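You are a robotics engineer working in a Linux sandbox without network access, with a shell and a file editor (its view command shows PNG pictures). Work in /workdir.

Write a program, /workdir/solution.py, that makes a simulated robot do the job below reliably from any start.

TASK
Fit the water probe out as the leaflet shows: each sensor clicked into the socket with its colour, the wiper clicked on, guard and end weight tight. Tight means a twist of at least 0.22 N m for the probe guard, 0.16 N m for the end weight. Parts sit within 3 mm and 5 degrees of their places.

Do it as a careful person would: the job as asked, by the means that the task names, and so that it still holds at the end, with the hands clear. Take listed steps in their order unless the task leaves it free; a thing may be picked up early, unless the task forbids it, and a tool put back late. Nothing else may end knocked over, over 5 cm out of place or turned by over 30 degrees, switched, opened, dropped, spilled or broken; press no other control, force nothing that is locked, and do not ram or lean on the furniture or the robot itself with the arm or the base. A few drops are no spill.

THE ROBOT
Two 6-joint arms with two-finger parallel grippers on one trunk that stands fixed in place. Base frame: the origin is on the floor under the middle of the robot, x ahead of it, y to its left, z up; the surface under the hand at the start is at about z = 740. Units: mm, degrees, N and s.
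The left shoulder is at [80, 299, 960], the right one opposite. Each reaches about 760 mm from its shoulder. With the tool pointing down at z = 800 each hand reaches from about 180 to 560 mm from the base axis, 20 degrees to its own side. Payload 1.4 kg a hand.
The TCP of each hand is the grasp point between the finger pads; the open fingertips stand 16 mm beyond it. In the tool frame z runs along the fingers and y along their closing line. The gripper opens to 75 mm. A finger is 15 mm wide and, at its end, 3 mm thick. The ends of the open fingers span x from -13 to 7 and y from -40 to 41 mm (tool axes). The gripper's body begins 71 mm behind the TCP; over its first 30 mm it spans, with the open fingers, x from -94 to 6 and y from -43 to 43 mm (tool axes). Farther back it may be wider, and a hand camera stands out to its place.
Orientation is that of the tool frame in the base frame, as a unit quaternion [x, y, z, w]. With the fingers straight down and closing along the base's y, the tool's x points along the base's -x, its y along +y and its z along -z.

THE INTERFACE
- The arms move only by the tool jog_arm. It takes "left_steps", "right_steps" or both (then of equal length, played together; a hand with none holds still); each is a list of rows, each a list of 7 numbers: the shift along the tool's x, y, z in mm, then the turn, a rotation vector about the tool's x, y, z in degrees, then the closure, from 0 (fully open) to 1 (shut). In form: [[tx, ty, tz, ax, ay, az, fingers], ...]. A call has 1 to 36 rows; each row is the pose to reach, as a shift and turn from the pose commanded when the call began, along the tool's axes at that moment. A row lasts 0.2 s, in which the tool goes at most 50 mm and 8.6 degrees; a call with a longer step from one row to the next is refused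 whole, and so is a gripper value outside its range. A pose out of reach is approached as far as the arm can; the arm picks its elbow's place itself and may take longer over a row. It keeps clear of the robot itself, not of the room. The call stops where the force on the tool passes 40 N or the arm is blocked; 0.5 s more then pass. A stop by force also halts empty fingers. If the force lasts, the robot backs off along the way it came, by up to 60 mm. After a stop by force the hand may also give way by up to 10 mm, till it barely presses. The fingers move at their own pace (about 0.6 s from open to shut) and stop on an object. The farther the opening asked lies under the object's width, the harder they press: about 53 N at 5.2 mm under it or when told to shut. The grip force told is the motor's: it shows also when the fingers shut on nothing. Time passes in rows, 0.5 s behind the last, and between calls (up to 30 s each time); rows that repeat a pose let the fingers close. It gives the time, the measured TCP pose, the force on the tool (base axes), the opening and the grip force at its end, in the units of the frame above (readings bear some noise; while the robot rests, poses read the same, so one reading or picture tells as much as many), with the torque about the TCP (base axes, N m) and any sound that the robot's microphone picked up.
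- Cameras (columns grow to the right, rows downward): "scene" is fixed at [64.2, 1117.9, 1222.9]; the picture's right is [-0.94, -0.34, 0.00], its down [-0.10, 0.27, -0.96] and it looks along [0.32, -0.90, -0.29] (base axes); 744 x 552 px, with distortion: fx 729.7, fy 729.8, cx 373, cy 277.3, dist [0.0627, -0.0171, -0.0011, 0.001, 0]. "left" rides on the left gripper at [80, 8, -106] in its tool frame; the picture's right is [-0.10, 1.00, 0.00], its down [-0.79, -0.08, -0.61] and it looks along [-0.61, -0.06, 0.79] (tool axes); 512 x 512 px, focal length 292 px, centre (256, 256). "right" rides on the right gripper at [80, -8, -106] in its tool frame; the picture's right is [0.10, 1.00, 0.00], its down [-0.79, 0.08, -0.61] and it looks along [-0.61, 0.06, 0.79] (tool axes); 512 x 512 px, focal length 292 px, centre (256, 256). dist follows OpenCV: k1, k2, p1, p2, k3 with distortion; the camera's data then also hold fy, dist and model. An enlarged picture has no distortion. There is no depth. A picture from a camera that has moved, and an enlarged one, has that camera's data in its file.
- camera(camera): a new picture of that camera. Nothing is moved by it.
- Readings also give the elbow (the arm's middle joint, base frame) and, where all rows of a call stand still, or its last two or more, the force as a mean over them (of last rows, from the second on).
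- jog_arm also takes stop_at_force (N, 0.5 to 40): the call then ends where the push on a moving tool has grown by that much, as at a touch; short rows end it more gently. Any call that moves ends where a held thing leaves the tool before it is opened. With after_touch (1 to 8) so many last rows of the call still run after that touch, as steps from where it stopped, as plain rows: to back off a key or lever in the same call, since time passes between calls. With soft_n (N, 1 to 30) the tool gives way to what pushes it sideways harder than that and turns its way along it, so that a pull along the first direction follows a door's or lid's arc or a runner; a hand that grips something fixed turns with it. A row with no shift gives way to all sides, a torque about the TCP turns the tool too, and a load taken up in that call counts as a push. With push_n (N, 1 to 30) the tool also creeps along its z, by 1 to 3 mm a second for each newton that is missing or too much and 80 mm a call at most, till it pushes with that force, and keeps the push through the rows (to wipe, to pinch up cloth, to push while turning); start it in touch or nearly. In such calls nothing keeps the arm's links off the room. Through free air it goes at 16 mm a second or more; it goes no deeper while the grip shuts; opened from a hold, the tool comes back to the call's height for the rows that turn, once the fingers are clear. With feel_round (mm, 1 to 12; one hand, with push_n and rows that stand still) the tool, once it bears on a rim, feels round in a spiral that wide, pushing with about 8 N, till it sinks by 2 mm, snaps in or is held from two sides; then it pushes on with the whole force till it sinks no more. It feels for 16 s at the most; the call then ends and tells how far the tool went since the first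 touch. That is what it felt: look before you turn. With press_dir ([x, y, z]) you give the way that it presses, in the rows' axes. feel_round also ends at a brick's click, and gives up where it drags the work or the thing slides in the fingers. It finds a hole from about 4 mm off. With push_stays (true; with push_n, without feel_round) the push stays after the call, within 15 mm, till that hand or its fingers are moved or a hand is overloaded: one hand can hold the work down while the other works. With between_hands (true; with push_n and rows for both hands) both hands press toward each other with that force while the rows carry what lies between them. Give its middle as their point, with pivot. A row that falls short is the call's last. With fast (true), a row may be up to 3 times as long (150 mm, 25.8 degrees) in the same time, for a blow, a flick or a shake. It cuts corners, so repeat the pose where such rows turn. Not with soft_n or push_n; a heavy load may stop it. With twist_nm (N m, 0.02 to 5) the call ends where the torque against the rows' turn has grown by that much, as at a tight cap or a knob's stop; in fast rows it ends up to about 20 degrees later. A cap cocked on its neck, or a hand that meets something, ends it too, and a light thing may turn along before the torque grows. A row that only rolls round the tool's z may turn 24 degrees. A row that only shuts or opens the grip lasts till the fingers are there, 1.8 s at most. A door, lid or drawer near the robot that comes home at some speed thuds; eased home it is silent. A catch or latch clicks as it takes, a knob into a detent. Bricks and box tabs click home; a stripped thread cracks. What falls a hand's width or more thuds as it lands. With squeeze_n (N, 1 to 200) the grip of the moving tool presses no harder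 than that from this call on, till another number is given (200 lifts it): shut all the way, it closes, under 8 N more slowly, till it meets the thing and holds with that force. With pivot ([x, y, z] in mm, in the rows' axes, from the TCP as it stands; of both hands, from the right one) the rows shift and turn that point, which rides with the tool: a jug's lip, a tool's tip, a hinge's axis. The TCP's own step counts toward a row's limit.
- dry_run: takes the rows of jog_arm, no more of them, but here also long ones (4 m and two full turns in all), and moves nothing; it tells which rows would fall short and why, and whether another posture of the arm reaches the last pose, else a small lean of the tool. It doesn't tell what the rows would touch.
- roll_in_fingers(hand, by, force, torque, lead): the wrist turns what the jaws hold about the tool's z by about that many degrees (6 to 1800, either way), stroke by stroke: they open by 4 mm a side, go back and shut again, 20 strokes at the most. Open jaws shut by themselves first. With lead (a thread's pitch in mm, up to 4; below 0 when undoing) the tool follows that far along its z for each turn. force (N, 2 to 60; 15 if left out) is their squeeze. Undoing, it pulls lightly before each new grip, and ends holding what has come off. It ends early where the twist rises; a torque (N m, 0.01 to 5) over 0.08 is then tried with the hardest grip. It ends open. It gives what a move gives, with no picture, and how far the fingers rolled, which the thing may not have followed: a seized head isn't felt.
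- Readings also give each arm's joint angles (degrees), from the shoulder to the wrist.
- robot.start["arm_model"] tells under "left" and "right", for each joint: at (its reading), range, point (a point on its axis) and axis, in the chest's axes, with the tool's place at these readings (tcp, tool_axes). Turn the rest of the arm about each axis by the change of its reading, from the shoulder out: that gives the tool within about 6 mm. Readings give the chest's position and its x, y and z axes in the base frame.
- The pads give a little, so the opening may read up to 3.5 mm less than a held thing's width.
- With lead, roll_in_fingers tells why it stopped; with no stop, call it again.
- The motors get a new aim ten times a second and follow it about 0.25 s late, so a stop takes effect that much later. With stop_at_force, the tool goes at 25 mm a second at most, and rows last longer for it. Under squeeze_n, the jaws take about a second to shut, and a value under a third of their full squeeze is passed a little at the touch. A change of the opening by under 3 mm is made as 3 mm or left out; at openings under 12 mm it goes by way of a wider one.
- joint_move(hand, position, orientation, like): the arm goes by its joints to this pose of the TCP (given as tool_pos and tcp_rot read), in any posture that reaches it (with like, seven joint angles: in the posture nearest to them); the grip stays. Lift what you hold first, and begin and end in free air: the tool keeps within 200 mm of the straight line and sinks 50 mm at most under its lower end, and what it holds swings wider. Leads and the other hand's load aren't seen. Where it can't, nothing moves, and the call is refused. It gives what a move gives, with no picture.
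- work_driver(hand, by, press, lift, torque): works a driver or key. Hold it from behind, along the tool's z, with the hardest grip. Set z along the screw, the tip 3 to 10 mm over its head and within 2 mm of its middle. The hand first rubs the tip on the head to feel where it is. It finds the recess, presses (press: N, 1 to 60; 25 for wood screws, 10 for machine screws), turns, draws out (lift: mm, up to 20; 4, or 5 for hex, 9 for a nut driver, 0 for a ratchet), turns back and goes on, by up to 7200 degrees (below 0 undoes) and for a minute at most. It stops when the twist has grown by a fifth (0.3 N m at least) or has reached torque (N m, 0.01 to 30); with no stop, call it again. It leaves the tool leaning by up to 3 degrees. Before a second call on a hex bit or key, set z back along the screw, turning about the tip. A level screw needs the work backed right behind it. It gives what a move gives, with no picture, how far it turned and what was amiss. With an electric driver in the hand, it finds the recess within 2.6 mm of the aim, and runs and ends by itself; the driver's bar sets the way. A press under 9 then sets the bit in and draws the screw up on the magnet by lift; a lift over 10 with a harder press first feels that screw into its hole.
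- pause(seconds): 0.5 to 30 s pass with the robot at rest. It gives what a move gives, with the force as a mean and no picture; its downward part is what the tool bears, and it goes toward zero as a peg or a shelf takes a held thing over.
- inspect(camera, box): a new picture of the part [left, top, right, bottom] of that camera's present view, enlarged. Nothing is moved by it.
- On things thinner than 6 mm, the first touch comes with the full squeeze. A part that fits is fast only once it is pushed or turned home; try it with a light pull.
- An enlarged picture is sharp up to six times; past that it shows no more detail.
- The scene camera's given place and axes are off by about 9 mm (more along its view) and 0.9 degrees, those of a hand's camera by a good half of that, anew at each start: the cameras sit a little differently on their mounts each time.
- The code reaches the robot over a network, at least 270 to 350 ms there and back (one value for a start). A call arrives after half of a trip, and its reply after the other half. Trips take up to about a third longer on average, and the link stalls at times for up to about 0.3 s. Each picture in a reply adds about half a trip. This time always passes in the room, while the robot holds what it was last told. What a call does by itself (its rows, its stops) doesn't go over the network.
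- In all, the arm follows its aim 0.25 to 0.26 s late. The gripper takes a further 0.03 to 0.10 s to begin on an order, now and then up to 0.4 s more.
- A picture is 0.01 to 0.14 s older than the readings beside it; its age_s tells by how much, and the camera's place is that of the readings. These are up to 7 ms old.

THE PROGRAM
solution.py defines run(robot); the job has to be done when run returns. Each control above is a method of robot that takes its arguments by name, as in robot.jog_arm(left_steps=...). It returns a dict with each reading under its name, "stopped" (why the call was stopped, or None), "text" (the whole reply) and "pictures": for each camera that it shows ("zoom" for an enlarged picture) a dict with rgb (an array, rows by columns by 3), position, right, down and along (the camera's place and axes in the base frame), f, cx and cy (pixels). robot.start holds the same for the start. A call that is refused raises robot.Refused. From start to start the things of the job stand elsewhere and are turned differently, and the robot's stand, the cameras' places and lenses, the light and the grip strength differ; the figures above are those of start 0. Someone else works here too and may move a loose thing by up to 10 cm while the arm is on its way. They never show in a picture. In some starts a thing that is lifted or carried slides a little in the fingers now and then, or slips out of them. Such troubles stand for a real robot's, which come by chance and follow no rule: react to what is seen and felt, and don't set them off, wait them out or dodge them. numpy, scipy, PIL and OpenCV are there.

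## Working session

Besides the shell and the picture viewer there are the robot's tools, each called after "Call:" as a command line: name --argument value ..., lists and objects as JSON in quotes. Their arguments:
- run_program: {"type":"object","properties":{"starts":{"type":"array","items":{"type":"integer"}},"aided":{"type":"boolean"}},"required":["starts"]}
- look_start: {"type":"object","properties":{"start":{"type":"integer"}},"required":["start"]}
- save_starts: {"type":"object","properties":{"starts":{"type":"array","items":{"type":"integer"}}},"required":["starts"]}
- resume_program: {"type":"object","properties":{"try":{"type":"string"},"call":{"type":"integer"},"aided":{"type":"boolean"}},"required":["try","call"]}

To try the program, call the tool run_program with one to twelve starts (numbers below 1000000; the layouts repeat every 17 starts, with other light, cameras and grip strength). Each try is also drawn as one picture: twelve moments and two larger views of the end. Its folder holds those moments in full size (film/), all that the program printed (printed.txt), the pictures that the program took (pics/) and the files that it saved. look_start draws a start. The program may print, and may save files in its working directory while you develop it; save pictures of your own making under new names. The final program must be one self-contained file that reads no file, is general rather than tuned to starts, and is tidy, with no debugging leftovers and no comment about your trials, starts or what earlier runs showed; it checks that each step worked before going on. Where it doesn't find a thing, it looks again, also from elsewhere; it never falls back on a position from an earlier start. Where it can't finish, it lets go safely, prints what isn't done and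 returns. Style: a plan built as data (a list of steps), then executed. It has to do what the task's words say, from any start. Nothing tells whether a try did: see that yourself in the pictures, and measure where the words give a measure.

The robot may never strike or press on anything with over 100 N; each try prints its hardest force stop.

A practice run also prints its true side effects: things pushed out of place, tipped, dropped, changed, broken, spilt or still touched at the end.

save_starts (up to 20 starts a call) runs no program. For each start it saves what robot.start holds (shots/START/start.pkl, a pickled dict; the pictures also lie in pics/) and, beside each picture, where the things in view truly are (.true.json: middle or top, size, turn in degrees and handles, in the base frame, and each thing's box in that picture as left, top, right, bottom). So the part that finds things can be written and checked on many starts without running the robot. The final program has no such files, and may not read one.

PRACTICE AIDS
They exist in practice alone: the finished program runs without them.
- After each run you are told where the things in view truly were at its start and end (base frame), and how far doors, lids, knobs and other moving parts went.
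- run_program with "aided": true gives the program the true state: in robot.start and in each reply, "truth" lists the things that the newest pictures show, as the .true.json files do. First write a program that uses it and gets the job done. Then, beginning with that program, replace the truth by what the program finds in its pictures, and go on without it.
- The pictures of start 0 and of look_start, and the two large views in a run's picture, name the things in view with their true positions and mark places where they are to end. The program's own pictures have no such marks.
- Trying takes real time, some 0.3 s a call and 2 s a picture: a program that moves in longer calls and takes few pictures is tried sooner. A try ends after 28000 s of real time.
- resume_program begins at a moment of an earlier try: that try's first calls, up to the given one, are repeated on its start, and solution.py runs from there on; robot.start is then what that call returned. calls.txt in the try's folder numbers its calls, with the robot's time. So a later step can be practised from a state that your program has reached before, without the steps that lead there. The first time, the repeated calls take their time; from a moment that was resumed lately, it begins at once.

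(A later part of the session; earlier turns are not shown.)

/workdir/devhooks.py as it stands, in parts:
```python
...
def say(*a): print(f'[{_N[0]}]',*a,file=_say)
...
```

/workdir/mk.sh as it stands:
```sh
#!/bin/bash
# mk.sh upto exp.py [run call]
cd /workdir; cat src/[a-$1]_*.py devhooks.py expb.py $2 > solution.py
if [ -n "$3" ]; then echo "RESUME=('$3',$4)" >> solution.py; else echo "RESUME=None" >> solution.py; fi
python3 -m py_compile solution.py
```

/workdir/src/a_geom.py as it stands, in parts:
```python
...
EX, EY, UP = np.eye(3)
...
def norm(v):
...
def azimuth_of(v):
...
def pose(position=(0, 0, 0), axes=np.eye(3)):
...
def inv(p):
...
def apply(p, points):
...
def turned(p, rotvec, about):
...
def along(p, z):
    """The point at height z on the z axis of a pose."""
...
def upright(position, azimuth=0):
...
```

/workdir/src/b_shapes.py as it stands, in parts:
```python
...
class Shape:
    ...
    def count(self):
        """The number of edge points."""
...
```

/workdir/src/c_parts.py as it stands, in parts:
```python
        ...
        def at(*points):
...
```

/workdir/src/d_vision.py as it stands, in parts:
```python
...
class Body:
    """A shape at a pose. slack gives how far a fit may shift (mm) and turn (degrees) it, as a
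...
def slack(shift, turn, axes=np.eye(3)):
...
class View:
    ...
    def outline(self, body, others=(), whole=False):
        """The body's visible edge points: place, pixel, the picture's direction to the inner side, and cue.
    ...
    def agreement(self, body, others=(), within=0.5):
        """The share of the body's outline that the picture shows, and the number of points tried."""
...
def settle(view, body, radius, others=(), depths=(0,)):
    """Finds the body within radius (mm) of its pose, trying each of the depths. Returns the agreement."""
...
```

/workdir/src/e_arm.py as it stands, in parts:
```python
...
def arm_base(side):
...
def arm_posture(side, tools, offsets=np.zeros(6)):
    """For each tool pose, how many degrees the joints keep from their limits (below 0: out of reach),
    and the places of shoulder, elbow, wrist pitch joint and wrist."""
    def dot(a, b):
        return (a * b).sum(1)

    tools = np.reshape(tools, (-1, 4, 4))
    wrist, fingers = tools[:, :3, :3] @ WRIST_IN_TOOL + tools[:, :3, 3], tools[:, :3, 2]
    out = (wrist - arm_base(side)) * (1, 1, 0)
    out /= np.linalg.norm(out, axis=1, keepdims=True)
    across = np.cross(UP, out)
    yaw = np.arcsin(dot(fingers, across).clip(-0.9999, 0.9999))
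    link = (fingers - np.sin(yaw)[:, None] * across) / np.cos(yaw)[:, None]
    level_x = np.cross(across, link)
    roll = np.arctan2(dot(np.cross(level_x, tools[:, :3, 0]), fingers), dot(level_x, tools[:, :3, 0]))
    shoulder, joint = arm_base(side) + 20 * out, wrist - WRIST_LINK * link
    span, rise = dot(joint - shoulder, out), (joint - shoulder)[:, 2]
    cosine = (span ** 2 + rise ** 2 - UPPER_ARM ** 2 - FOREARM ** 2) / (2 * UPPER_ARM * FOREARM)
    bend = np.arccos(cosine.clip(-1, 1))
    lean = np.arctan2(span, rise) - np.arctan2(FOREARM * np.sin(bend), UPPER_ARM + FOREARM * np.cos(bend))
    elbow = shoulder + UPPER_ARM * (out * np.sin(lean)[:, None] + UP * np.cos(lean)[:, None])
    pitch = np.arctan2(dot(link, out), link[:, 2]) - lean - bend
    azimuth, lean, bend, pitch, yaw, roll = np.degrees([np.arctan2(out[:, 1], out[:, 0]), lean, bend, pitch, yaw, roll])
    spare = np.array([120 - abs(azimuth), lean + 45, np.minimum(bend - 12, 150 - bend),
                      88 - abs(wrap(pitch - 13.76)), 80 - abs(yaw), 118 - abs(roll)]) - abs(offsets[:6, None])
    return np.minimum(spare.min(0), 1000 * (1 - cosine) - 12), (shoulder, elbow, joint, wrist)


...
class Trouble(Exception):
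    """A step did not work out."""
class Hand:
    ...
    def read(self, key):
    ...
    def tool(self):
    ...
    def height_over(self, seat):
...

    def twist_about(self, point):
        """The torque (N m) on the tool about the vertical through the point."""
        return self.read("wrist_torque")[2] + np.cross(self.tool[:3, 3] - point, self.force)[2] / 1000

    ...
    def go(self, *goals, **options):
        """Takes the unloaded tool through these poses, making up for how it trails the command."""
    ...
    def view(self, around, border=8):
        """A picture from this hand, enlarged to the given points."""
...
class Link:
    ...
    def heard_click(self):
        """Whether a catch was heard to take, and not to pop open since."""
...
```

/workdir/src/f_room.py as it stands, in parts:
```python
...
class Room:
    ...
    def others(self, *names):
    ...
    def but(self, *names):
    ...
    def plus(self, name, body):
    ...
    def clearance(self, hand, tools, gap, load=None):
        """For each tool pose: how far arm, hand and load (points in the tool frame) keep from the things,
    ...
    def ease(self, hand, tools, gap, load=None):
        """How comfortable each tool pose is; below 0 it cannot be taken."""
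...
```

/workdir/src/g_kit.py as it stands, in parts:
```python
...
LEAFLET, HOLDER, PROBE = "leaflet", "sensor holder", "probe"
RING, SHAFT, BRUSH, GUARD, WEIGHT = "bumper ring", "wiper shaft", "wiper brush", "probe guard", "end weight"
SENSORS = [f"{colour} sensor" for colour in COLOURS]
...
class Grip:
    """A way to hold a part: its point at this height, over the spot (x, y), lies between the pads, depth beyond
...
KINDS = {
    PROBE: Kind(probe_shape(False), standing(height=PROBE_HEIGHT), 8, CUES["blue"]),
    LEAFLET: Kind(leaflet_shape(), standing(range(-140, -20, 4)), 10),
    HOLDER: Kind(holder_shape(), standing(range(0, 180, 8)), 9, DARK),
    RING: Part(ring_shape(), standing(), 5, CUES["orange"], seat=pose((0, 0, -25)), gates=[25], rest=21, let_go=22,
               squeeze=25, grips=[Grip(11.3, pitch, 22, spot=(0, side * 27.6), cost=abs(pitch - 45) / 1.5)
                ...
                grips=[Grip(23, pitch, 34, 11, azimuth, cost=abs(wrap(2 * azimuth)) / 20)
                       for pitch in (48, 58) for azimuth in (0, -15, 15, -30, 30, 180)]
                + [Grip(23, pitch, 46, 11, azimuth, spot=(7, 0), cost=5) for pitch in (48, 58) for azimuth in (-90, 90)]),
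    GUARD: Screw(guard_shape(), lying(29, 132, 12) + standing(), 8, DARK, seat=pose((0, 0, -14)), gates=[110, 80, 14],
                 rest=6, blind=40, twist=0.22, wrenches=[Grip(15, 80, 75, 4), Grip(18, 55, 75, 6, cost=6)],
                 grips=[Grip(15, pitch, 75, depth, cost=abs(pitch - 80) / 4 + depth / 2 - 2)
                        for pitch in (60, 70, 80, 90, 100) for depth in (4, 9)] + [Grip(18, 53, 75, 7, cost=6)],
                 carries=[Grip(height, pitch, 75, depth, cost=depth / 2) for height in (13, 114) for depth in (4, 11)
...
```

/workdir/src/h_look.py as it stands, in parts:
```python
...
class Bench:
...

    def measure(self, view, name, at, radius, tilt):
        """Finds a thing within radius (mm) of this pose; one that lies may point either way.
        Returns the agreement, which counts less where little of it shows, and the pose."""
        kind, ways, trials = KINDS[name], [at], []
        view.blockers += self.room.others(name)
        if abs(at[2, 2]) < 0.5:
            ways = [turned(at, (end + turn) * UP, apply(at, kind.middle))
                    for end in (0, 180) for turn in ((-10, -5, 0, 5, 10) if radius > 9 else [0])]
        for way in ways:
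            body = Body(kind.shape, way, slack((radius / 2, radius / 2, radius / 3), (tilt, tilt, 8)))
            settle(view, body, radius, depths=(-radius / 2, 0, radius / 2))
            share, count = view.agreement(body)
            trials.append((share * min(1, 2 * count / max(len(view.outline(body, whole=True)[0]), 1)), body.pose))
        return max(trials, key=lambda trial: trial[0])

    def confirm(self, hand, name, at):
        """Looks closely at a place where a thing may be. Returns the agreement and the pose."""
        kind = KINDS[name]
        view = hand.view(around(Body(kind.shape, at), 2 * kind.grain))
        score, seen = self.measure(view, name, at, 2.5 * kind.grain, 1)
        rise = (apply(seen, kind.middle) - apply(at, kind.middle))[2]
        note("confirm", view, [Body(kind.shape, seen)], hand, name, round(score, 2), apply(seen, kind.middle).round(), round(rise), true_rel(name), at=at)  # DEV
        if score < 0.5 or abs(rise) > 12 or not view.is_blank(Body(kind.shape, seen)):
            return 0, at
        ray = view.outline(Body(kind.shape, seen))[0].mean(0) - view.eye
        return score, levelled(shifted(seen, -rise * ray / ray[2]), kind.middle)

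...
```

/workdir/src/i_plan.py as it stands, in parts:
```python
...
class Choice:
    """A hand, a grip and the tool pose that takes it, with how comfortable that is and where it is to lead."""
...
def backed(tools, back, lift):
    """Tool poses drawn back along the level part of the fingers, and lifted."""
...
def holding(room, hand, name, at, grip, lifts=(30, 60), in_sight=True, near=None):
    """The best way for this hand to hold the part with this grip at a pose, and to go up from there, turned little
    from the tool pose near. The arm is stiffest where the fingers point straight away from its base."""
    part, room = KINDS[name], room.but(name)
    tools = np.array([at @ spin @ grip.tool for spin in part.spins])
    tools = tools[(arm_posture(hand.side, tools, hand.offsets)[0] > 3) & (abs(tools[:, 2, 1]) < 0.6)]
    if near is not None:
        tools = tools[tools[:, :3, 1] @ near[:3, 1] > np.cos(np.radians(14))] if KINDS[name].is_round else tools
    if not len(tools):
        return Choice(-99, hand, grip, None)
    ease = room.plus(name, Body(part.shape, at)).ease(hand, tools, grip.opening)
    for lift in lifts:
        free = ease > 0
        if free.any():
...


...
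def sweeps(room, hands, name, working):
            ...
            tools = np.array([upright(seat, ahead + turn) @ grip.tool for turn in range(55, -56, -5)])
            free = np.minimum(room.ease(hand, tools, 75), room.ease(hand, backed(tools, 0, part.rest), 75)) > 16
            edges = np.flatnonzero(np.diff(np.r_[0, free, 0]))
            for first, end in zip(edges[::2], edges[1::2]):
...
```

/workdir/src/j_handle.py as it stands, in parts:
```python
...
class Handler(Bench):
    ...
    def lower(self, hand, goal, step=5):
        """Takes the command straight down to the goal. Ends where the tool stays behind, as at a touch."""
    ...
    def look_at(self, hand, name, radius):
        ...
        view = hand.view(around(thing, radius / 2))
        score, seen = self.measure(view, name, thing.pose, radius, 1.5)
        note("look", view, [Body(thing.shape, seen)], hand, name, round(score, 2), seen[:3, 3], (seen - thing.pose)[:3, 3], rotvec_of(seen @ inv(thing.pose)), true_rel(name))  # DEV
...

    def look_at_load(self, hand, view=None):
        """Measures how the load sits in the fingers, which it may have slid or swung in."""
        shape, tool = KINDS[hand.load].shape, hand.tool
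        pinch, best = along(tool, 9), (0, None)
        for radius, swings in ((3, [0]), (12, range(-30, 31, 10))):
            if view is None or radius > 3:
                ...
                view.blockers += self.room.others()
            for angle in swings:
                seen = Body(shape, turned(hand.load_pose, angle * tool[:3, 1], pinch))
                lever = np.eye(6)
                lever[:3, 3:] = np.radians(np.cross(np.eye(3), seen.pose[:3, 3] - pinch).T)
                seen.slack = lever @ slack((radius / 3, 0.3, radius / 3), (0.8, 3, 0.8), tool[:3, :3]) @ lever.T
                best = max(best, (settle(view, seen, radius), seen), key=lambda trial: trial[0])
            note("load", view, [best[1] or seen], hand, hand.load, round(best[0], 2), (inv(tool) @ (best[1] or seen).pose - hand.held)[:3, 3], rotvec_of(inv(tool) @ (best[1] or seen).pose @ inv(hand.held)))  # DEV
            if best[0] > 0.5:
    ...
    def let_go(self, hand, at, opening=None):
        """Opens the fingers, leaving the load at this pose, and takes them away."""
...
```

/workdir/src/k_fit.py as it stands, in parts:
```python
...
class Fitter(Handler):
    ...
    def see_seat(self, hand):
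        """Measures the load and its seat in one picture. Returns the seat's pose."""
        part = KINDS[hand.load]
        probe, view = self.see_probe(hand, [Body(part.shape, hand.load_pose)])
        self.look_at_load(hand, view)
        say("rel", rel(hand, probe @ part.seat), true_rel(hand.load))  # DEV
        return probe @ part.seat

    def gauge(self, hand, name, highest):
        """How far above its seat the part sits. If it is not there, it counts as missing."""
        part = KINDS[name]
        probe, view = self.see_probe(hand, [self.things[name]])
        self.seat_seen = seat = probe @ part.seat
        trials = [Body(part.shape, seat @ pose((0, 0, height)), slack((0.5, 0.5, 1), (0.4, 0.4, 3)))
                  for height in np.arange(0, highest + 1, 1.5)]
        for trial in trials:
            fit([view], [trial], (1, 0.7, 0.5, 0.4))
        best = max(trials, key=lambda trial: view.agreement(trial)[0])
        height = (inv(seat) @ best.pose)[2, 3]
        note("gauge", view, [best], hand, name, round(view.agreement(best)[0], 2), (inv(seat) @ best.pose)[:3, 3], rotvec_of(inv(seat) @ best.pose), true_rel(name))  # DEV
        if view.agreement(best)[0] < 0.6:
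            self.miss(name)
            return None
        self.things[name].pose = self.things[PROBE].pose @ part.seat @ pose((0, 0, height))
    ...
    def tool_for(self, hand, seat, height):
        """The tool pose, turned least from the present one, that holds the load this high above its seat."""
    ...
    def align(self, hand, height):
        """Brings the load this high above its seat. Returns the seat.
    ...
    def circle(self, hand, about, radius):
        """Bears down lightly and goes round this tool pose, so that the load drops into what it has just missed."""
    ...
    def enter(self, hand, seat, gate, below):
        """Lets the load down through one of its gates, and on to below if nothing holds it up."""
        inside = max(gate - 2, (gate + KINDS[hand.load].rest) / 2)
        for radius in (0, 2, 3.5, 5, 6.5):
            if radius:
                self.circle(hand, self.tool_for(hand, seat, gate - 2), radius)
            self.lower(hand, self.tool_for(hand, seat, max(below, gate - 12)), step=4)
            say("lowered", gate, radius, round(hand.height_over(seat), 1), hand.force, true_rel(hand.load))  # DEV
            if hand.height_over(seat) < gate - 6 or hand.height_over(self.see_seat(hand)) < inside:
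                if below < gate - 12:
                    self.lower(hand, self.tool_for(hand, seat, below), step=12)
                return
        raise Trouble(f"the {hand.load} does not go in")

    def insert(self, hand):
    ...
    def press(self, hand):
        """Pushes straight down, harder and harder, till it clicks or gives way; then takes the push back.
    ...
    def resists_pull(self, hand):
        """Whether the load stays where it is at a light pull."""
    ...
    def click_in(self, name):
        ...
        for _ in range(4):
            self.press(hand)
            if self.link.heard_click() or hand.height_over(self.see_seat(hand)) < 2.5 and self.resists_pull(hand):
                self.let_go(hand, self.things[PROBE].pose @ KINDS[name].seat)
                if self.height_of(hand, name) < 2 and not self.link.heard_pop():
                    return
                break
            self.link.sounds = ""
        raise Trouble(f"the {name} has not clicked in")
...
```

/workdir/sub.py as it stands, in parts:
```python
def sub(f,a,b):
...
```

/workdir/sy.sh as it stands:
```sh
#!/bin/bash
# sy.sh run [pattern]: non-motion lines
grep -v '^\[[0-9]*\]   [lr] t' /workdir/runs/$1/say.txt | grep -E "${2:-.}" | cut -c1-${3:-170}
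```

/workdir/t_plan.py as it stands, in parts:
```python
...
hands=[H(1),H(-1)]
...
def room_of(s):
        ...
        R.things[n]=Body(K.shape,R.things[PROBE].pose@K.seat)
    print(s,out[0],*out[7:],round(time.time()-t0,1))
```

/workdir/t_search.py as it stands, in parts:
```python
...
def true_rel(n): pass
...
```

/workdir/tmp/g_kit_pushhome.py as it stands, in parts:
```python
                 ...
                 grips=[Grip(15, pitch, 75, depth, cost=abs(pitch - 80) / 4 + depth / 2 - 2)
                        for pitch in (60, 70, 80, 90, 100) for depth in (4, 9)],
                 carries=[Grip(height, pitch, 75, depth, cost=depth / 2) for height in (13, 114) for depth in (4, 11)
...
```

```bash
cd /workdir && cp -r src src_bak7 && cat sub.py && python3 - <<'E'
from sub import sub
sub('e_arm','150 - bend','157 - bend')
sub('i_plan','''    part, room = KINDS[name], room.but(name)
    seat = (room.things[PROBE].pose @ part.seat)[:3, 3]
''','''    part, home = KINDS[name], room.things[PROBE].pose @ KINDS[name].seat
    room, seat = room.plus(name, Body(part.shape, home)), home[:3, 3]
''')
sub('i_plan','''            free = np.minimum(room.ease(hand, tools, 75), room.ease(hand, backed(tools, 0, part.rest), 75)) > 16
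''','''            free = room.ease(hand, tools, 75) > 16
''')
sub('g_kit','wrenches=[Grip(15, 80, 75, 4), Grip(18, 55, 75, 6, cost=6)]','wrenches=[Grip(15, 80, 75, 4), Grip(15, 75, 75, 5, cost=2)]')
sub('g_kit',' for depth in (4, 9)] + [Grip(18, 53, 75, 7, cost=6)],',' for depth in (4, 9)],')
sub('g_kit','for azimuth in (0, -15, 15, -30, 30, 180)]','for azimuth in (0, -14, 14, 180)]')
E
sed -i 's/print(s,out\[0\],\*out\[7:\]/print(s,out[0],*out[6:]/' t_plan.py; python3 t_plan.py
```

```text
def sub(f,a,b):
    f='/workdir/'+f; s=open(f).read(); assert s.count(a)==1,(f,a,s.count(a)); open(f,'w').write(s.replace(a,b))
0 rin:L0/19 bru:R11/24 gua:R4/21 [R0 100] wei:R0/32 [R0 110] 1.6
1 rin:R1/19 bru:L15/21 gua:R3/8 (L40/27 d0 t-30) [R0 100] wei:R0/32 [R0 110] 2.2
2 rin:R0/18 bru:L13/23 gua:R4/20 [R0 110] wei:L0/32 [L0 110] 1.3
3 rin:R1/19 bru:R11/23 gua:-- (R27/7 d100 t-60) [L0 100] wei:L0/32 [L0 110] 7.4
4 rin:R0/19 bru:L13/23 gua:R4/18 [R0 110] wei:R1/29 [R0 110] 1.4
5 rin:R1/19 bru:L13/22 gua:-- (R22/22 d224 t0) [R0 110] wei:L0/32 [L0 110] 4.0
6 rin:L3/17 bru:L4/25 gua:-- (R14/26 d50 t-90) [L0 110] wei:R0/32 [R0 110] 2.3
7 rin:R0/18 bru:R11/23 gua:R4/16 [R0 100] wei:L0/32 [L0 110] 1.6
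8 rin:R0/19 bru:R11/23 gua:-- (R13/25 d0 t-60) [L0 100] wei:R0/32 [R0 110] 2.6
9 rin:L0/19 bru:L4/20 gua:-- (R16/27 d50 t90) [R0 110] wei:R1/29 [R0 110] 2.4
10 rin:L1/18 bru:L4/21 gua:-- (L16/16 d50 t-120) [R0 80] wei:L2/30 [L0 110] 2.8
11 rin:L5/14 bru:L15/21 gua:-- (R15/24 d50 t-60) [L0 110] wei:R2/26 [R0 110] 1.8
12 rin:R0/19 bru:L10/24 gua:R6/14 [R0 100] wei:R0/28 [R0 110] 1.3
13 rin:R0/19 bru:L4/23 gua:R6/13 [R0 110] wei:R0/32 [R0 110] 1.4
14 rin:L0/18 bru:L4/23 gua:L3/9 (L15/18 d0 t-30) [L1 110] wei:L0/23 [L0 110] 2.7
15 rin:R0/19 bru:L4/23 gua:-- (R22/26 d112 t0) [R0 110] wei:L0/31 [L0 110] 1.9
16 rin:R0/19 bru:L10/24 gua:R4/23 [R0 100] wei:R0/32 [R0 110] 1.3Traceback (most recent call last):
  File "<stdin>", line 2, in <module>
  File "/workdir/sub.py", line 2, in sub
    f='/workdir/'+f; s=open(f).read(); assert s.count(a)==1,(f,a,s.count(a)); open(f,'w').write(s.replace(a,b))
                       ~~~~^^^
FileNotFoundError: [Errno 2] No such file or directory: '/workdir/e_arm'
```

```bash
cd /workdir && cat > sub.py <<'E'
import os
def sub(f,a,b):
    f='/workdir/'+f if os.path.exists('/workdir/'+f) else f'/workdir/src/{f}.py'
    s=open(f).read(); assert s.count(a)==1,(f,a,s.count(a)); open(f,'w').write(s.replace(a,b))
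E
python3 - <<'E'
from sub import sub
sub('e_arm','150 - bend','157 - bend')
sub('i_plan','''    part, room = KINDS[name], room.but(name)
    seat = (room.things[PROBE].pose @ part.seat)[:3, 3]
''','''    part, home = KINDS[name], room.things[PROBE].pose @ KINDS[name].seat
    room, seat = room.plus(name, Body(part.shape, home)), home[:3, 3]
''')
sub('i_plan','''            free = np.minimum(room.ease(hand, tools, 75), room.ease(hand, backed(tools, 0, part.rest), 75)) > 16
''','''            free = room.ease(hand, tools, 75) > 16
''')
sub('g_kit','wrenches=[Grip(15, 80, 75, 4), Grip(18, 55, 75, 6, cost=6)]','wrenches=[Grip(15, 80, 75, 4), Grip(15, 75, 75, 5, cost=2)]')
sub('g_kit',' for depth in (4, 9)] + [Grip(18, 53, 75, 7, cost=6)],',' for depth in (4, 9)],')
sub('g_kit','for azimuth in (0, -15, 15, -30, 30, 180)]','for azimuth in (0, -14, 14, 180)]')
E
python3 t_plan.py; cat t_w.py
```

```text
0 rin:L0/19 bru:R7/24 gua:R4/21 [R0 100] wei:R0/32 [R0 110] 1.4
1 rin:R1/19 bru:L11/21 gua:R3/8 (L39/27 d0 t-30) [R0 100] wei:R0/32 [R0 110] 2.2
2 rin:R1/18 bru:L9/23 gua:R4/20 [R0 110] wei:L0/32 [L0 110] 1.3
3 rin:R0/19 bru:R7/23 gua:-- (R26/7 d100 t-60) [L0 100] wei:R0/32 [R0 110] 7.1
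4 rin:R0/19 bru:L9/23 gua:R4/18 [R0 110] wei:R1/29 [R0 110] 1.3
5 rin:R0/19 bru:L9/23 gua:-- (R21/22 d224 t0) [R0 110] wei:L0/32 [L0 110] 3.9
6 rin:L3/17 bru:R9/22 gua:-- (R13/26 d50 t-90) [L0 110] wei:R0/32 [R0 110] 2.2
7 rin:R1/19 bru:R7/23 gua:R4/16 [R0 100] wei:L0/32 [L0 110] 1.5
8 rin:R0/19 bru:R7/23 gua:-- (R12/25 d0 t-60) [L0 100] wei:R0/32 [R0 110] 2.4
9 rin:L0/19 bru:R7/13 gua:-- (R15/27 d50 t90) [R0 110] wei:R1/29 [R0 110] 2.2
10 rin:L0/19 bru:L2/20 gua:-- (L16/21 d50 t-120) [R0 80] wei:L2/30 [L0 110] 2.8
11 rin:L5/14 bru:L11/22 gua:-- (R14/24 d50 t-60) [L0 110] wei:R0/29 [R0 110] 1.8
12 rin:R0/19 bru:L11/22 gua:R6/14 [R0 100] wei:R0/32 [R0 110] 1.2
13 rin:R0/19 bru:L9/22 gua:R6/13 [R0 110] wei:R0/32 [R0 110] 1.4
14 rin:L0/19 bru:L0/22 gua:L3/9 (L15/19 d0 t150) [XX] wei:L0/23 [L0 110] 2.6
15 rin:R0/19 bru:R11/21 gua:-- (R21/26 d112 t0) [R0 110] wei:L0/31 [L0 110] 1.7
16 rin:R0/19 bru:L11/21 gua:R4/23 [R0 100] wei:R0/32 [R0 110] 1.1
from t_plan import *
for s in (14,10):
    R=room_of(s)
    for n in (RING,*SENSORS,SHAFT,BRUSH,GUARD): R.things[n]=Body(KINDS[n].shape,R.things[PROBE].pose@KINDS[n].seat)
    seat=R.things[GUARD].pose[:3,3]; h=hands[0]; ahead=azimuth_of(seat-arm_base(1))
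    for hh,p,d in ((15,80,4),(15,72,4),(17,68,4),(17,68,9),(18,65,8),(18,65,11),(18,62,11),(114,60,4),(110,50,6)):
        tools=np.array([upright(seat,ahead+t)@Grip(hh,p,75,d).tool for t in range(60,-61,-15)])
        r,_,sp=R.clearance(h,tools,75); r2=R.but(*[n for n in R.things if n!=GUARD]).clearance(h,tools,58+17)[0]
        print(s,hh,p,d,r.round(),sp.round())
```

```bash
cd /workdir && cat > t_w.py <<'E'
from t_plan import *
np.set_printoptions(linewidth=200,suppress=True)
for s in (14,10):
    R=room_of(s)
    for n in (RING,*SENSORS,SHAFT,BRUSH,GUARD): R.things[n]=Body(KINDS[n].shape,R.things[PROBE].pose@KINDS[n].seat)
    seat=R.things[GUARD].pose[:3,3]; h=hands[0]; ahead=azimuth_of(seat-arm_base(1))
    for hh,p,d in ((15,80,4),(15,77,4),(15,75,5),(15,73,4),(17,72,4),(17,70,3),(17,68,1)):
        tools=np.array([upright(seat,ahead+t)@Grip(hh,p,75,d).tool for t in range(60,-61,-15)])
        r,_,sp=R.clearance(h,tools,75)
        print(s,hh,p,d,r.round(),sp.round())
E
python3 t_w.py
```

```text
14 15 80 4 [53.  9.  9. 53. 53. 53.  5.  9. 53.] [-0. 12.  6. -5. -9. -5.  6. 12. -0.]
14 15 77 4 [9. 9. 9. 9. 9. 9. 9. 9. 9.] [ 3. 14. 13.  4.  0.  4. 13. 14.  3.]
14 15 75 5 [9. 9. 9. 9. 9. 9. 9. 9. 9.] [ 5. 16. 14.  7.  5.  7. 14. 16.  5.]
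14 15 73 4 [5. 5. 5. 5. 5. 5. 5. 5. 5.] [ 7. 17. 15.  9.  6.  9. 15. 17.  7.]
14 17 72 4 [3. 3. 3. 3. 3. 3. 3. 3. 3.] [ 8. 18. 15.  9.  7.  9. 15. 18.  8.]
14 17 70 3 [-1. -1. -1. -1. -1. -1. -1. -1. -1.] [10. 20. 16. 10.  8. 10. 16. 20. 10.]
14 17 68 1 [-7. -7. -7. -7. -7. -7. -7. -7. -7.] [12. 22. 18. 12. 10. 12. 18. 22. 12.]
10 15 80 4 [53.  9.  5. 53. 53. 53.  5.  6. 53.] [ -1.  11.   4.  -8. -13.  -8.   4.  11.  -1.]
10 15 77 4 [ 9.  9.  9.  9. 53.  9.  9.  9.  9.] [ 2. 13. 10.  2. -3.  2. 10. 13.  2.]
10 15 75 5 [9. 9. 9. 9. 9. 9. 9. 9. 9.] [ 4. 15. 11.  5.  2.  5. 11. 15.  4.]
10 15 73 4 [5. 5. 5. 5. 5. 5. 5. 5. 5.] [ 6. 16. 12.  6.  3.  6. 12. 16.  6.]
10 17 72 4 [3. 3. 3. 3. 3. 3. 3. 3. 3.] [ 7. 17. 12.  6.  4.  6. 12. 17.  7.]
10 17 70 3 [-1. -1. -1. -1. -1. -1. -1. -1. -1.] [10. 19. 14.  7.  5.  7. 14. 19. 10.]
10 17 68 1 [-7. -7. -7. -7. -7. -7. -7. -7. -7.] [12. 21. 15.  9.  7.  9. 15. 21. 12.]
```

```bash
cd /workdir && python3 - <<'E'
from sub import sub
sub('i_plan','''            free = room.ease(hand, tools, 75) > 16
            edges = np.flatnonzero(np.diff(np.r_[0, free, 0]))
            for first, end in zip(edges[::2], edges[1::2]):
                angle = 5 * (end - 1 - first)
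                ease = angle - 40 - 5 * grip.cost + 15 * (hand is working)
                yield Choice(ease, hand, grip, tools[first], angle)
''','''            ease = room.ease(hand, tools, 75)
            for least in (16, 6):
                edges = np.flatnonzero(np.diff(np.r_[0, ease > least, 0]))
                for first, end in zip(edges[::2], edges[1::2]):
                    angle = 5 * (end - 1 - first)
                    merit = angle - 90 + 4 * least - 5 * grip.cost + 15 * (hand is working)
                    yield Choice(merit, hand, grip, tools[first], angle)
''')
# guard / rods: end for end only with a margin
sub('h_look','''    def measure(self, view, name, at, radius, tilt):
        """Finds a thing within radius (mm) of this pose; one that lies may point either way.
        Returns the agreement, which counts less where little of it shows, and the pose."""
        kind, ways, trials = KINDS[name], [at], []
        view.blockers += self.room.others(name)
        if abs(at[2, 2]) < 0.5:
            ways = [turned(at, (end + turn) * UP, apply(at, kind.middle))
                    for end in (0, 180) for turn in ((-10, -5, 0, 5, 10) if radius > 9 else [0])]
        for way in ways:
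            body = Body(kind.shape, way, slack((radius / 2, radius / 2, radius / 3), (tilt, tilt, 8)))
            settle(view, body, radius, depths=(-radius / 2, 0, radius / 2))
            share, count = view.agreement(body)
            trials.append((share * min(1, 2 * count / max(len(view.outline(body, whole=True)[0]), 1)), body.pose))
''','''    def measure(self, view, name, at, radius, tilt, doubt=0.0):
        """Finds a thing within radius (mm) of this pose; one that lies may, with this doubt, point the other way.
        Returns the agreement, which counts less where little of it shows, and the pose."""
        kind, ways, trials = KINDS[name], [(0, 1)], []
        view.blockers += self.room.others(name)
        if abs(at[2, 2]) < 0.5 and doubt:
            ways = [(end + turn, weight) for end, weight in ((0, 1), (180, doubt)) for turn in (-10, -5, 0, 5, 10)]
        for turn, weight in ways:
            body = Body(kind.shape, turned(at, turn * UP, apply(at, kind.middle)),
                        slack((radius / 2, radius / 2, radius / 3), (tilt, tilt, 8)))
            settle(view, body, radius, depths=(-radius / 2, 0, radius / 2))
            share, count = view.agreement(body)
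            shown = count / max(len(view.outline(body, whole=True)[0]), 1)
            trials.append((weight * share * min(1, 2 * shown), body.pose))
''')
sub('h_look','self.measure(view, name, at, 2.5 * kind.grain, 1)','self.measure(view, name, at, 2.5 * kind.grain, 1, doubt=1)')
sub('j_handle','self.measure(view, name, thing.pose, radius, 1.5)','self.measure(view, name, thing.pose, radius, 1.5, doubt=0.92 * (radius > 9))')
# load: spin of a part that is not round
sub('j_handle','''        shape, tool = KINDS[hand.load].shape, hand.tool
        pinch, best = along(tool, 9), (0, None)
''','''        shape, tool = KINDS[hand.load].shape, hand.tool
        pinch, best, spins = along(tool, 9), (0, None), [0] if KINDS[hand.load].is_round else [0, -8, 8]
''')
sub('j_handle','''            for angle in swings:
                seen = Body(shape, turned(hand.load_pose, angle * tool[:3, 1], pinch))
''','''            for angle, spin in itertools.product(swings, spins):
                seen = Body(shape, turned(hand.load_pose @ upright((0, 0, 0), spin), angle * tool[:3, 1], pinch))
''')
sub('j_handle','''(0.8, 3, 0.8), tool[:3, :3]) @ lever.T
''','''(0.8, 3, 0.8), tool[:3, :3]) @ lever.T
                seen.slack += slack(0, (0, 0, max(spins) / 2), seen.pose[:3, :3])
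''')
# enter
sub('k_fit','''        inside = max(gate - 2, (gate + KINDS[hand.load].rest) / 2)
        for radius in (0, 2, 3.5, 5, 6.5):
            if radius:
                self.circle(hand, self.tool_for(hand, seat, gate - 2), radius)
            self.lower(hand, self.tool_for(hand, seat, max(below, gate - 12)), step=4)
            say("lowered", gate, radius, round(hand.height_over(seat), 1), hand.force, true_rel(hand.load))  # DEV
            if hand.height_over(seat) < gate - 6 or hand.height_over(self.see_seat(hand)) < inside:
                if below < gate - 12:
                    self.lower(hand, self.tool_for(hand, seat, below), step=12)
                return
        raise Trouble(f"the {hand.load} does not go in")
''','''        part = KINDS[hand.load]
        inside = max(gate - 2, (gate + part.rest) / 2)
        for radius in (0, 2, 3.5, 5, 6.5):
            if radius:
                self.circle(hand, self.tool_for(hand, seat, gate - 2), radius)
            self.lower(hand, self.tool_for(hand, seat, max(below, gate - 12)), step=4)
            say("lowered", gate, radius, round(hand.height_over(seat), 1), hand.force, true_rel(hand.load))  # DEV
            if gate < part.blind:
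                if hand.height_over(seat) < gate - 6:
                    return
                continue
            aside, height = hand.off(self.see_seat(hand))
            if height < inside and aside < 4.5:
                if below < gate - 12:
                    self.lower(hand, self.tool_for(hand, seat, below), step=12)
                return
            if aside > 2.5:
                hand.go(self.tool_for(hand, seat, gate + 6), stride=5)
                seat = self.align(hand, gate + 4)
        raise Trouble(f"the {hand.load} does not go in")
''')
sub('e_arm','''    def twist_about(self, point):''','''    def off(self, seat):
        """How far the load is beside its seat's axis, at its foot or its middle, and how far above the seat."""
        foot, middle = apply(inv(seat) @ self.load_pose, [(0, 0, 0), KINDS[self.load].middle * UP])
        return max(norm(foot[:2]), norm(middle[:2]) - 2), foot[2]

    def twist_about(self, point):''')
sub('k_fit','''            self.press(hand)
            if self.link.heard_click() or hand.height_over(self.see_seat(hand)) < 2.5 and self.resists_pull(hand):
                self.let_go(hand, self.things[PROBE].pose @ KINDS[name].seat)
''','''            self.press(hand)
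            aside, height = (0, 0) if self.link.heard_click() else hand.off(self.see_seat(hand))
            if aside > 4.5:
                break
            if self.link.heard_click() or height < 2.5 and self.resists_pull(hand):
                self.let_go(hand, self.things[PROBE].pose @ KINDS[name].seat)
''')
E
python3 t_plan.py 10 14 0 3; grep -h "lowered 14" runs/04[5-9]*/say.txt | cut -c1-120 | tail -22
```

```text
10 rin:L0/19 bru:L2/20 gua:-- (L16/21 d50 t-120) [R0 80] wei:L2/30 [L0 110] 3.5
14 rin:L0/19 bru:L0/22 gua:L3/9 (L15/19 d0 t150) [L1 110] wei:L0/23 [L0 110] 3.4
0 rin:L0/19 bru:R7/24 gua:R4/21 [R0 100] wei:R0/32 [R0 110] 1.8
3 rin:R0/19 bru:R7/23 gua:-- (R26/7 d100 t-60) [L0 100] wei:R0/32 [R0 110] 8.9
[425] lowered 14 0 12.8 [-5.2 -7.   8.3] ('T', 510, -40, 850, -92, 2)
[428] lowered 14 2 4.7 [-0.9 -2.   3.7] ('T', 510, -40, 842, -92, 0)
[403] lowered 14 0 14.0 [-2.2 -1.7  4.3] ('T', 509, 108, 849, -103, 3)
[406] lowered 14 2 5.0 [-2.6 -1.5  3.6] ('T', 510, 110, 842, -103, 0)
[680] lowered 14 0 11.9 [-6.4 -1.1  8.9] ('T', 424, 368, 848, -128, 1)
[683] lowered 14 2 5.7 [-1.2 -1.7  3.4] ('T', 424, 368, 842, -128, 0)
```

```bash
cd /workdir && ./mk.sh l exp0.py
```

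```text
(no output)
```

Call:
run_program --starts '[23,31,24,25,26,27]' --aided true

```text
start 23: the program ran to its end; ended at 978 s after 608 calls; force stops 0; side effects: none; picture: runs/051_start23/film.png
truly, at the start (base frame, mm): bumper ring middle [664.0, 9.0, 745.0], turned 36.0 degrees; green oxygen sensor middle [432.0, 258.0, 783.0], turned -77.0 degrees; blue acidity sensor middle [440.0, 223.0, 783.0], turned -77.0 degrees; yellow turbidity sensor middle [448.0, 188.0, 783.0], turned -77.0 degrees; red conductivity sensor middle [456.0, 153.0, 783.0], turned -77.0 degrees; wiper shaft middle [464.0, 117.0, 795.0], turned -77.0 degrees; wiper brush middle [474.0, 72.0, 780.0], turned -77.0 degrees; probe guard middle [489.0, -191.0, 769.0], turned -167.0 degrees; end weight middle [525.0, -362.0, 750.0], turned -115.0 degrees; silicone bung middle [520.0, 515.0, 753.0], turned -90.0 degrees; funnel lid middle [585.0, 455.0, 753.0], turned -90.0 degrees; filter funnel middle [590.0, 575.0, 779.0], turned -90.0 degrees; sensor holder middle [453.0, 166.0, 765.0], turned -77.0 degrees
truly, at the end (base frame, mm): bumper ring middle [560.0, -41.0, 830.0], turned 22.0 degrees; green oxygen sensor middle [572.0, -52.0, 877.0], turned -108.0 degrees; blue acidity sensor middle [548.0, -29.0, 877.0], turned -133.0 degrees; yellow turbidity sensor middle [572.0, -29.0, 877.0], turned -132.0 degrees; red conductivity sensor middle [548.0, -52.0, 877.0], turned -76.0 degrees; wiper shaft middle [560.0, -40.0, 889.0], turned -123.0 degrees; wiper brush middle [561.0, -47.0, 931.0], turned -85.0 degrees; probe guard middle [560.0, -40.0, 902.0], turned -150.0 degrees; end weight middle [560.0, -40.0, 971.0], turned -75.0 degrees
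The probe is fitted out.

start 31: the program ran to its end; ended at 1121 s after 717 calls; force stops 0; side effects: none; picture: runs/051_start31/film.png
truly, at the start (base frame, mm): bumper ring middle [624.0, 99.0, 745.0], turned -109.0 degrees; green oxygen sensor middle [327.0, 582.0, 783.0], turned -45.0 degrees; blue acidity sensor middle [353.0, 556.0, 783.0], turned -45.0 degrees; yellow turbidity sensor middle [378.0, 531.0, 783.0], turned -45.0 degrees; red conductivity sensor middle [404.0, 505.0, 783.0], turned -45.0 degrees; wiper shaft middle [429.0, 480.0, 795.0], turned -45.0 degrees; wiper brush middle [462.0, 447.0, 780.0], turned -45.0 degrees; probe guard middle [568.0, 272.0, 769.0], turned 107.0 degrees; end weight middle [318.0, 211.0, 750.0], turned 52.0 degrees; funnel lid middle [92.0, 735.0, 753.0], turned -45.0 degrees; silicone bung middle [4.0, 732.0, 753.0], turned -45.0 degrees; sensor holder middle [394.0, 515.0, 765.0], turned -45.0 degrees; filter funnel middle [11.0, 824.0, 779.0], turned -45.0 degrees
truly, at the end (base frame, mm): bumper ring middle [424.0, 368.0, 830.0], turned -67.0 degrees; green oxygen sensor middle [441.0, 368.0, 877.0], turned -80.0 degrees; blue acidity sensor middle [408.0, 368.0, 877.0], turned -44.0 degrees; yellow turbidity sensor middle [424.0, 384.0, 877.0], turned -103.0 degrees; red conductivity sensor middle [424.0, 351.0, 877.0], turned -50.0 degrees; wiper shaft middle [424.0, 368.0, 889.0], turned -30.0 degrees; wiper brush middle [429.0, 363.0, 931.0], turned -46.0 degrees; probe guard middle [424.0, 368.0, 902.0], turned 143.0 degrees; end weight middle [424.0, 368.0, 971.0], turned 139.0 degrees; sensor holder middle [394.0, 515.0, 765.0], turned -45.0 degrees; funnel lid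 middle [92.0, 735.0, 753.0], turned -45.0 degrees
Trying again: the end weight is not where it was.
The probe is fitted out.

start 24: the program ran to its end; ended at 1011 s after 585 calls; force stops 0; side effects: none; picture: runs/051_start24/film.png
truly, at the start (base frame, mm): bumper ring middle [422.0, -287.0, 745.0], turned 90.0 degrees; green oxygen sensor middle [511.0, 294.0, 783.0], turned -108.0 degrees; blue acidity sensor middle [500.0, 260.0, 783.0], turned -108.0 degrees; yellow turbidity sensor middle [488.0, 225.0, 783.0], turned -108.0 degrees; red conductivity sensor middle [477.0, 191.0, 783.0], turned -108.0 degrees; wiper shaft middle [466.0, 157.0, 795.0], turned -108.0 degrees; wiper brush middle [451.0, 113.0, 780.0], turned -108.0 degrees; probe guard middle [592.0, -256.0, 769.0], turned 77.0 degrees; end weight middle [380.0, -189.0, 750.0], turned -82.0 degrees; silicone bung middle [470.0, 565.0, 753.0], turned -90.0 degrees; funnel lid middle [535.0, 505.0, 753.0], turned -90.0 degrees; filter funnel middle [540.0, 625.0, 779.0], turned -90.0 degrees; sensor holder middle [481.0, 205.0, 765.0], turned -108.0 degrees; suction flask middle [505.0, 747.0, 795.0], turned -90.0 degrees
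truly, at the end (base frame, mm): bumper ring middle [510.0, 9.0, 830.0], turned 127.0 degrees; green oxygen sensor middle [522.0, -2.0, 877.0], turned -143.0 degrees; blue acidity sensor middle [498.0, 21.0, 877.0], turned -109.0 degrees; yellow turbidity sensor middle [522.0, 21.0, 877.0], turned -176.0 degrees; red conductivity sensor middle [498.0, -2.0, 877.0], turned -114.0 degrees; wiper shaft middle [510.0, 10.0, 889.0], turned -85.0 degrees; wiper brush middle [510.0, 3.0, 931.0], turned -90.0 degrees; probe guard middle [510.0, 10.0, 902.0], turned -130.0 degrees; end weight middle [510.0, 10.0, 971.0], turned -65.0 degrees; silicone bung middle [470.0, 565.0, 753.0], turned -90.0 degrees
Trying again: the end weight slipped out of the fingers.
The probe is fitted out.

start 25: the program ran to its end; ended at 1109 s after 672 calls; force stops 0; side effects: none; picture: runs/051_start25/film.png
truly, at the start (base frame, mm): bumper ring middle [401.0, 19.0, 745.0], turned -25.0 degrees; green oxygen sensor middle [421.0, 316.0, 783.0], turned -94.0 degrees; blue acidity sensor middle [419.0, 280.0, 783.0], turned -94.0 degrees; yellow turbidity sensor middle [416.0, 244.0, 783.0], turned -94.0 degrees; red conductivity sensor middle [414.0, 208.0, 783.0], turned -94.0 degrees; wiper shaft middle [411.0, 172.0, 795.0], turned -94.0 degrees; wiper brush middle [408.0, 126.0, 780.0], turned -94.0 degrees; probe guard middle [361.0, -226.0, 769.0], turned 165.0 degrees; end weight middle [560.0, -245.0, 750.0], turned 71.0 degrees; sensor holder middle [415.0, 222.0, 765.0], turned -94.0 degrees
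truly, at the end (base frame, mm): bumper ring middle [510.0, 10.0, 830.0], turned -41.0 degrees; green oxygen sensor middle [522.0, -2.0, 877.0], turned -135.0 degrees; blue acidity sensor middle [498.0, 22.0, 877.0], turned -83.0 degrees; yellow turbidity sensor middle [522.0, 22.0, 877.0], turned -152.0 degrees; red conductivity sensor middle [498.0, -2.0, 877.0], turned -99.0 degrees; wiper shaft middle [510.0, 10.0, 889.0], turned -74.0 degrees; wiper brush middle [510.0, 3.0, 931.0], turned -90.0 degrees; probe guard middle [510.0, 10.0, 902.0], turned 55.0 degrees; end weight middle [510.0, 10.0, 971.0], turned 99.0 degrees; silicone bung middle [470.0, 565.0, 753.0], turned -90.0 degrees; sensor holder middle [415.0, 222.0, 765.0], turned -94.0 degrees
Trying again: the probe guard is not where it was.
The probe is fitted out.

start 26: the program ran to its end; ended at 1090 s after 656 calls; force stops 5, the hardest at 53 N; side effects: none; picture: runs/051_start26/film.png
truly, at the start (base frame, mm): bumper ring middle [387.0, -39.0, 745.0], turned 122.0 degrees; green oxygen sensor middle [452.0, 284.0, 783.0], turned -129.0 degrees; blue acidity sensor middle [429.0, 256.0, 783.0], turned -129.0 degrees; yellow turbidity sensor middle [407.0, 228.0, 783.0], turned -129.0 degrees; red conductivity sensor middle [384.0, 200.0, 783.0], turned -129.0 degrees; wiper shaft middle [361.0, 172.0, 795.0], turned -129.0 degrees; wiper brush middle [332.0, 136.0, 780.0], turned -129.0 degrees; probe guard middle [550.0, -159.0, 769.0], turned -170.0 degrees; end weight middle [622.0, 64.0, 750.0], turned 3.0 degrees; sensor holder middle [393.0, 211.0, 765.0], turned -129.0 degrees
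truly, at the end (base frame, mm): bumper ring middle [510.0, 110.0, 830.0], turned 140.0 degrees; green oxygen sensor middle [522.0, 98.0, 877.0], turned -132.0 degrees; blue acidity sensor middle [498.0, 122.0, 877.0], turned -129.0 degrees; yellow turbidity sensor middle [522.0, 122.0, 877.0], turned 173.0 degrees; red conductivity sensor middle [498.0, 98.0, 877.0], turned -109.0 degrees; wiper shaft middle [510.0, 110.0, 889.0], turned -103.0 degrees; wiper brush middle [510.0, 103.0, 931.0], turned -92.0 degrees; probe guard middle [510.0, 110.0, 902.0], turned -128.0 degrees; end weight middle [510.0, 110.0, 971.0], turned -12.0 degrees; sensor holder middle [393.0, 211.0, 765.0], turned -129.0 degrees
Trying again: the probe guard does not go in.
The probe is fitted out.

start 27: the program ran to its end; ended at 1113 s after 681 calls; force stops 1, the hardest at 40 N; side effects: none; picture: runs/051_start27/film.png
truly, at the start (base frame, mm): bumper ring middle [528.0, 7.0, 745.0], turned 142.0 degrees; green oxygen sensor middle [302.0, 602.0, 783.0], turned -67.0 degrees; blue acidity sensor middle [316.0, 569.0, 783.0], turned -67.0 degrees; yellow turbidity sensor middle [330.0, 536.0, 783.0], turned -67.0 degrees; red conductivity sensor middle [344.0, 502.0, 783.0], turned -67.0 degrees; wiper shaft middle [357.0, 469.0, 795.0], turned -67.0 degrees; wiper brush middle [376.0, 426.0, 780.0], turned -67.0 degrees; probe guard middle [556.0, 227.0, 769.0], turned -156.0 degrees; end weight middle [512.0, 433.0, 750.0], turned -138.0 degrees; sensor holder middle [338.0, 515.0, 765.0], turned -67.0 degrees; probe leaflet middle [700.0, 493.0, 873.0], turned -46.0 degrees
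truly, at the end (base frame, mm): bumper ring middle [424.0, 297.0, 830.0], turned 176.0 degrees; green oxygen sensor middle [441.0, 297.0, 877.0], turned -122.0 degrees; blue acidity sensor middle [408.0, 297.0, 877.0], turned -76.0 degrees; yellow turbidity sensor middle [424.0, 314.0, 877.0], turned -135.0 degrees; red conductivity sensor middle [424.0, 280.0, 877.0], turned -79.0 degrees; wiper shaft middle [424.0, 297.0, 889.0], turned -143.0 degrees; wiper brush middle [428.0, 292.0, 931.0], turned -53.0 degrees; probe guard middle [424.0, 297.0, 902.0], turned 150.0 degrees; end weight middle [424.0, 297.0, 971.0], turned -164.0 degrees; sensor holder middle [338.0, 515.0, 765.0], turned -67.0 degrees
Trying again: the end weight is not where it was.
The probe is fitted out.
```

```bash
cd /workdir; for s in 23 27; do ./sy.sh 051_start$s 'STEP|choice|look|load|lowered|rel |pull|gauge|TROUBLE' 150 | awk '/STEP wiper brush/{f=1} /STEP probe guard/{f=0} f'; echo; done
```

```text
[289] STEP wiper brush 64 407.5
[289] choice wiper brush right 9 22 False
[291] look wiper brush 0.95 [462.51  80.36 768.22] [-0.64 -3.37  2.22] [-0.41 -0.14  0.21] ('T', 474, 72, 766, -77, 1)
[293] look wiper brush 0.99 [463.13  79.73 768.16] [ 0.62 -0.62 -0.07] [-0.5   0.32 -1.72] ('T', 474, 72, 766, -77, 1)
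[300] load wiper brush 1.0 [-1.4  -0.02 -0.98] [-1.59 -0.17 -0.95]
[302] load wiper brush 0.96 [-0.15 -0.11  0.33] [ 0.64 -0.14  0.44]
[302] rel [-1.5 -0.7 32.   0.1 -1. ] ('T', 560, -45, 948, -89, 1)
[304] load wiper brush 1.0 [-0.53 -0.27  0.44] [ 3.42 -1.2   2.41]
[304] rel [ 0.3 -0.2 11.3 -0.4 -0.5] ('T', 559, -47, 928, -89, 0)
[306] load wiper brush 0.96 [-0.04 -0.03  0.11] [ 0.06  0.02 -0.03]
[306] rel [ 0.8  1.1 10.2 -0.3  0.1] ('T', 561, -47, 927, -85, 1)
[308] load wiper brush 0.99 [ 0.24  0.31 -0.29] [-3.21  0.34 -2.24]
[308] rel [-0.1 -0.4 11.9  0.6  0.4] ('T', 560, -47, 929, -85, 1)
[310] load wiper brush 1.0 [-0.21 -0.29  0.21] [ 3.43 -0.34  2.53]
[310] rel [ 0.7  0.5 14.8 -0.2 -0.5] ('T', 560, -47, 931, -89, 1)
[312] load wiper brush 0.99 [-0.14 -0.01  0.28] [-0.14 -0.01 -0.21]
[312] rel [-0.7 -0.6  8.5 -0.4  0.2] ('T', 559, -46, 925, -85, 1)
[317] lowered 7.8 0 1.3 [-1.9 -0.9 -0.3] ('T', 560, -47, 919, -85, 1)
[318] load wiper brush 0.97 [-0.02  0.01  0.03] [ 0.03 -0.2  -0.11]
[318] rel [ 0.3  0.5  2.1 -0.  -0.1] ('T', 560, -47, 919, -85, 1)
[333] gauge wiper brush 0.95 [ 0.21 -0.    0.36] [ 0.13 -0.18  4.27] ('T', 561, -47, 917, -85, 0)

[289] STEP wiper brush 64 403.7
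[289] choice wiper brush left 2 17 False
[291] look wiper brush 0.84 [365.34 439.41 766.55] [-0.99  2.45  0.55] [-0.24  0.22  0.99] ('T', 376, 426, 766, -67, 1)
[293] look wiper brush 0.83 [365.08 441.41 766.13] [-0.26  2.   -0.43] [ 0.15 -0.17 -1.99] ('T', 376, 426, 766, -67, 1)
[300] load wiper brush 0.99 [-0.7  -0.04  0.51] [ 1.35 -0.27  1.48]
[302] load wiper brush 0.83 [-0.29  0.18  0.46] [ 0.22 -0.54  0.41]
[302] rel [ 4.   2.2 28.2 -0.7 -0.5] ('T', 432, 291, 946, -47, 0)
[304] load wiper brush 0.83 [ 0.13 -0.   -0.12] [-0.08  0.36 -0.01]
[304] rel [-2.   0.3 12.3  0.9  0.2] ('T', 428, 294, 929, -44, 1)
[306] load wiper brush 0.92 [ 1.8   0.19 -1.12] [0.19 5.71 0.15]
[306] rel [-2.3 -0.4 10.8  5.6  1.5] ('T', 429, 293, 928, -44, 0)
[308] load wiper brush 0.87 [ 0.09 -0.65 -0.03] [-6.32  0.28 -4.71]
[308] rel [ 0.9 -0.2 11.   0.4  0. ] ('T', 430, 292, 928, -44, 6)
[310] load wiper brush 0.92 [-0.1   0.47  0.11] [5.87 0.15 4.3 ]
[310] rel [-0.1 -0.2 13.2 -0.5  0.2] ('T', 428, 292, 930, -52, 6)
[312] load wiper brush 0.91 [-0.07 -0.64  0.11] [-6.21 -0.27 -4.58]
[312] rel [ 0.3 -0.7 11.2  0.1  0.1] ('T', 429, 292, 929, -45, 6)
[316] lowered 7.8 0 1.2 [3.  1.5 4. ] ('T', 429, 291, 919, -52, 6)
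[317] load wiper brush 0.86 [ 0.03  0.64 -0.08] [-6.46  0.4  -4.71]
[317] rel [-0.  -0.1  2.3  0.2 -0.1] ('T', 429, 291, 919, -52, 6)
[334] gauge wiper brush 0.8 [0.14 0.05 0.07] [ 0.17 -0.04  0.24] ('T', 428, 292, 917, -53, 0)
```

```bash
cd /workdir && python3 mont.py tmp/m.jpg 4 380 runs/051_start27/dbg/0293_look* runs/051_start27/dbg/030[048]_load* runs/051_start27/dbg/0310_load* runs/051_start27/dbg/0334_g* runs/051_start23/dbg/0304_load* runs/051_start23/dbg/0333_g*
```

```text
(no output)
```

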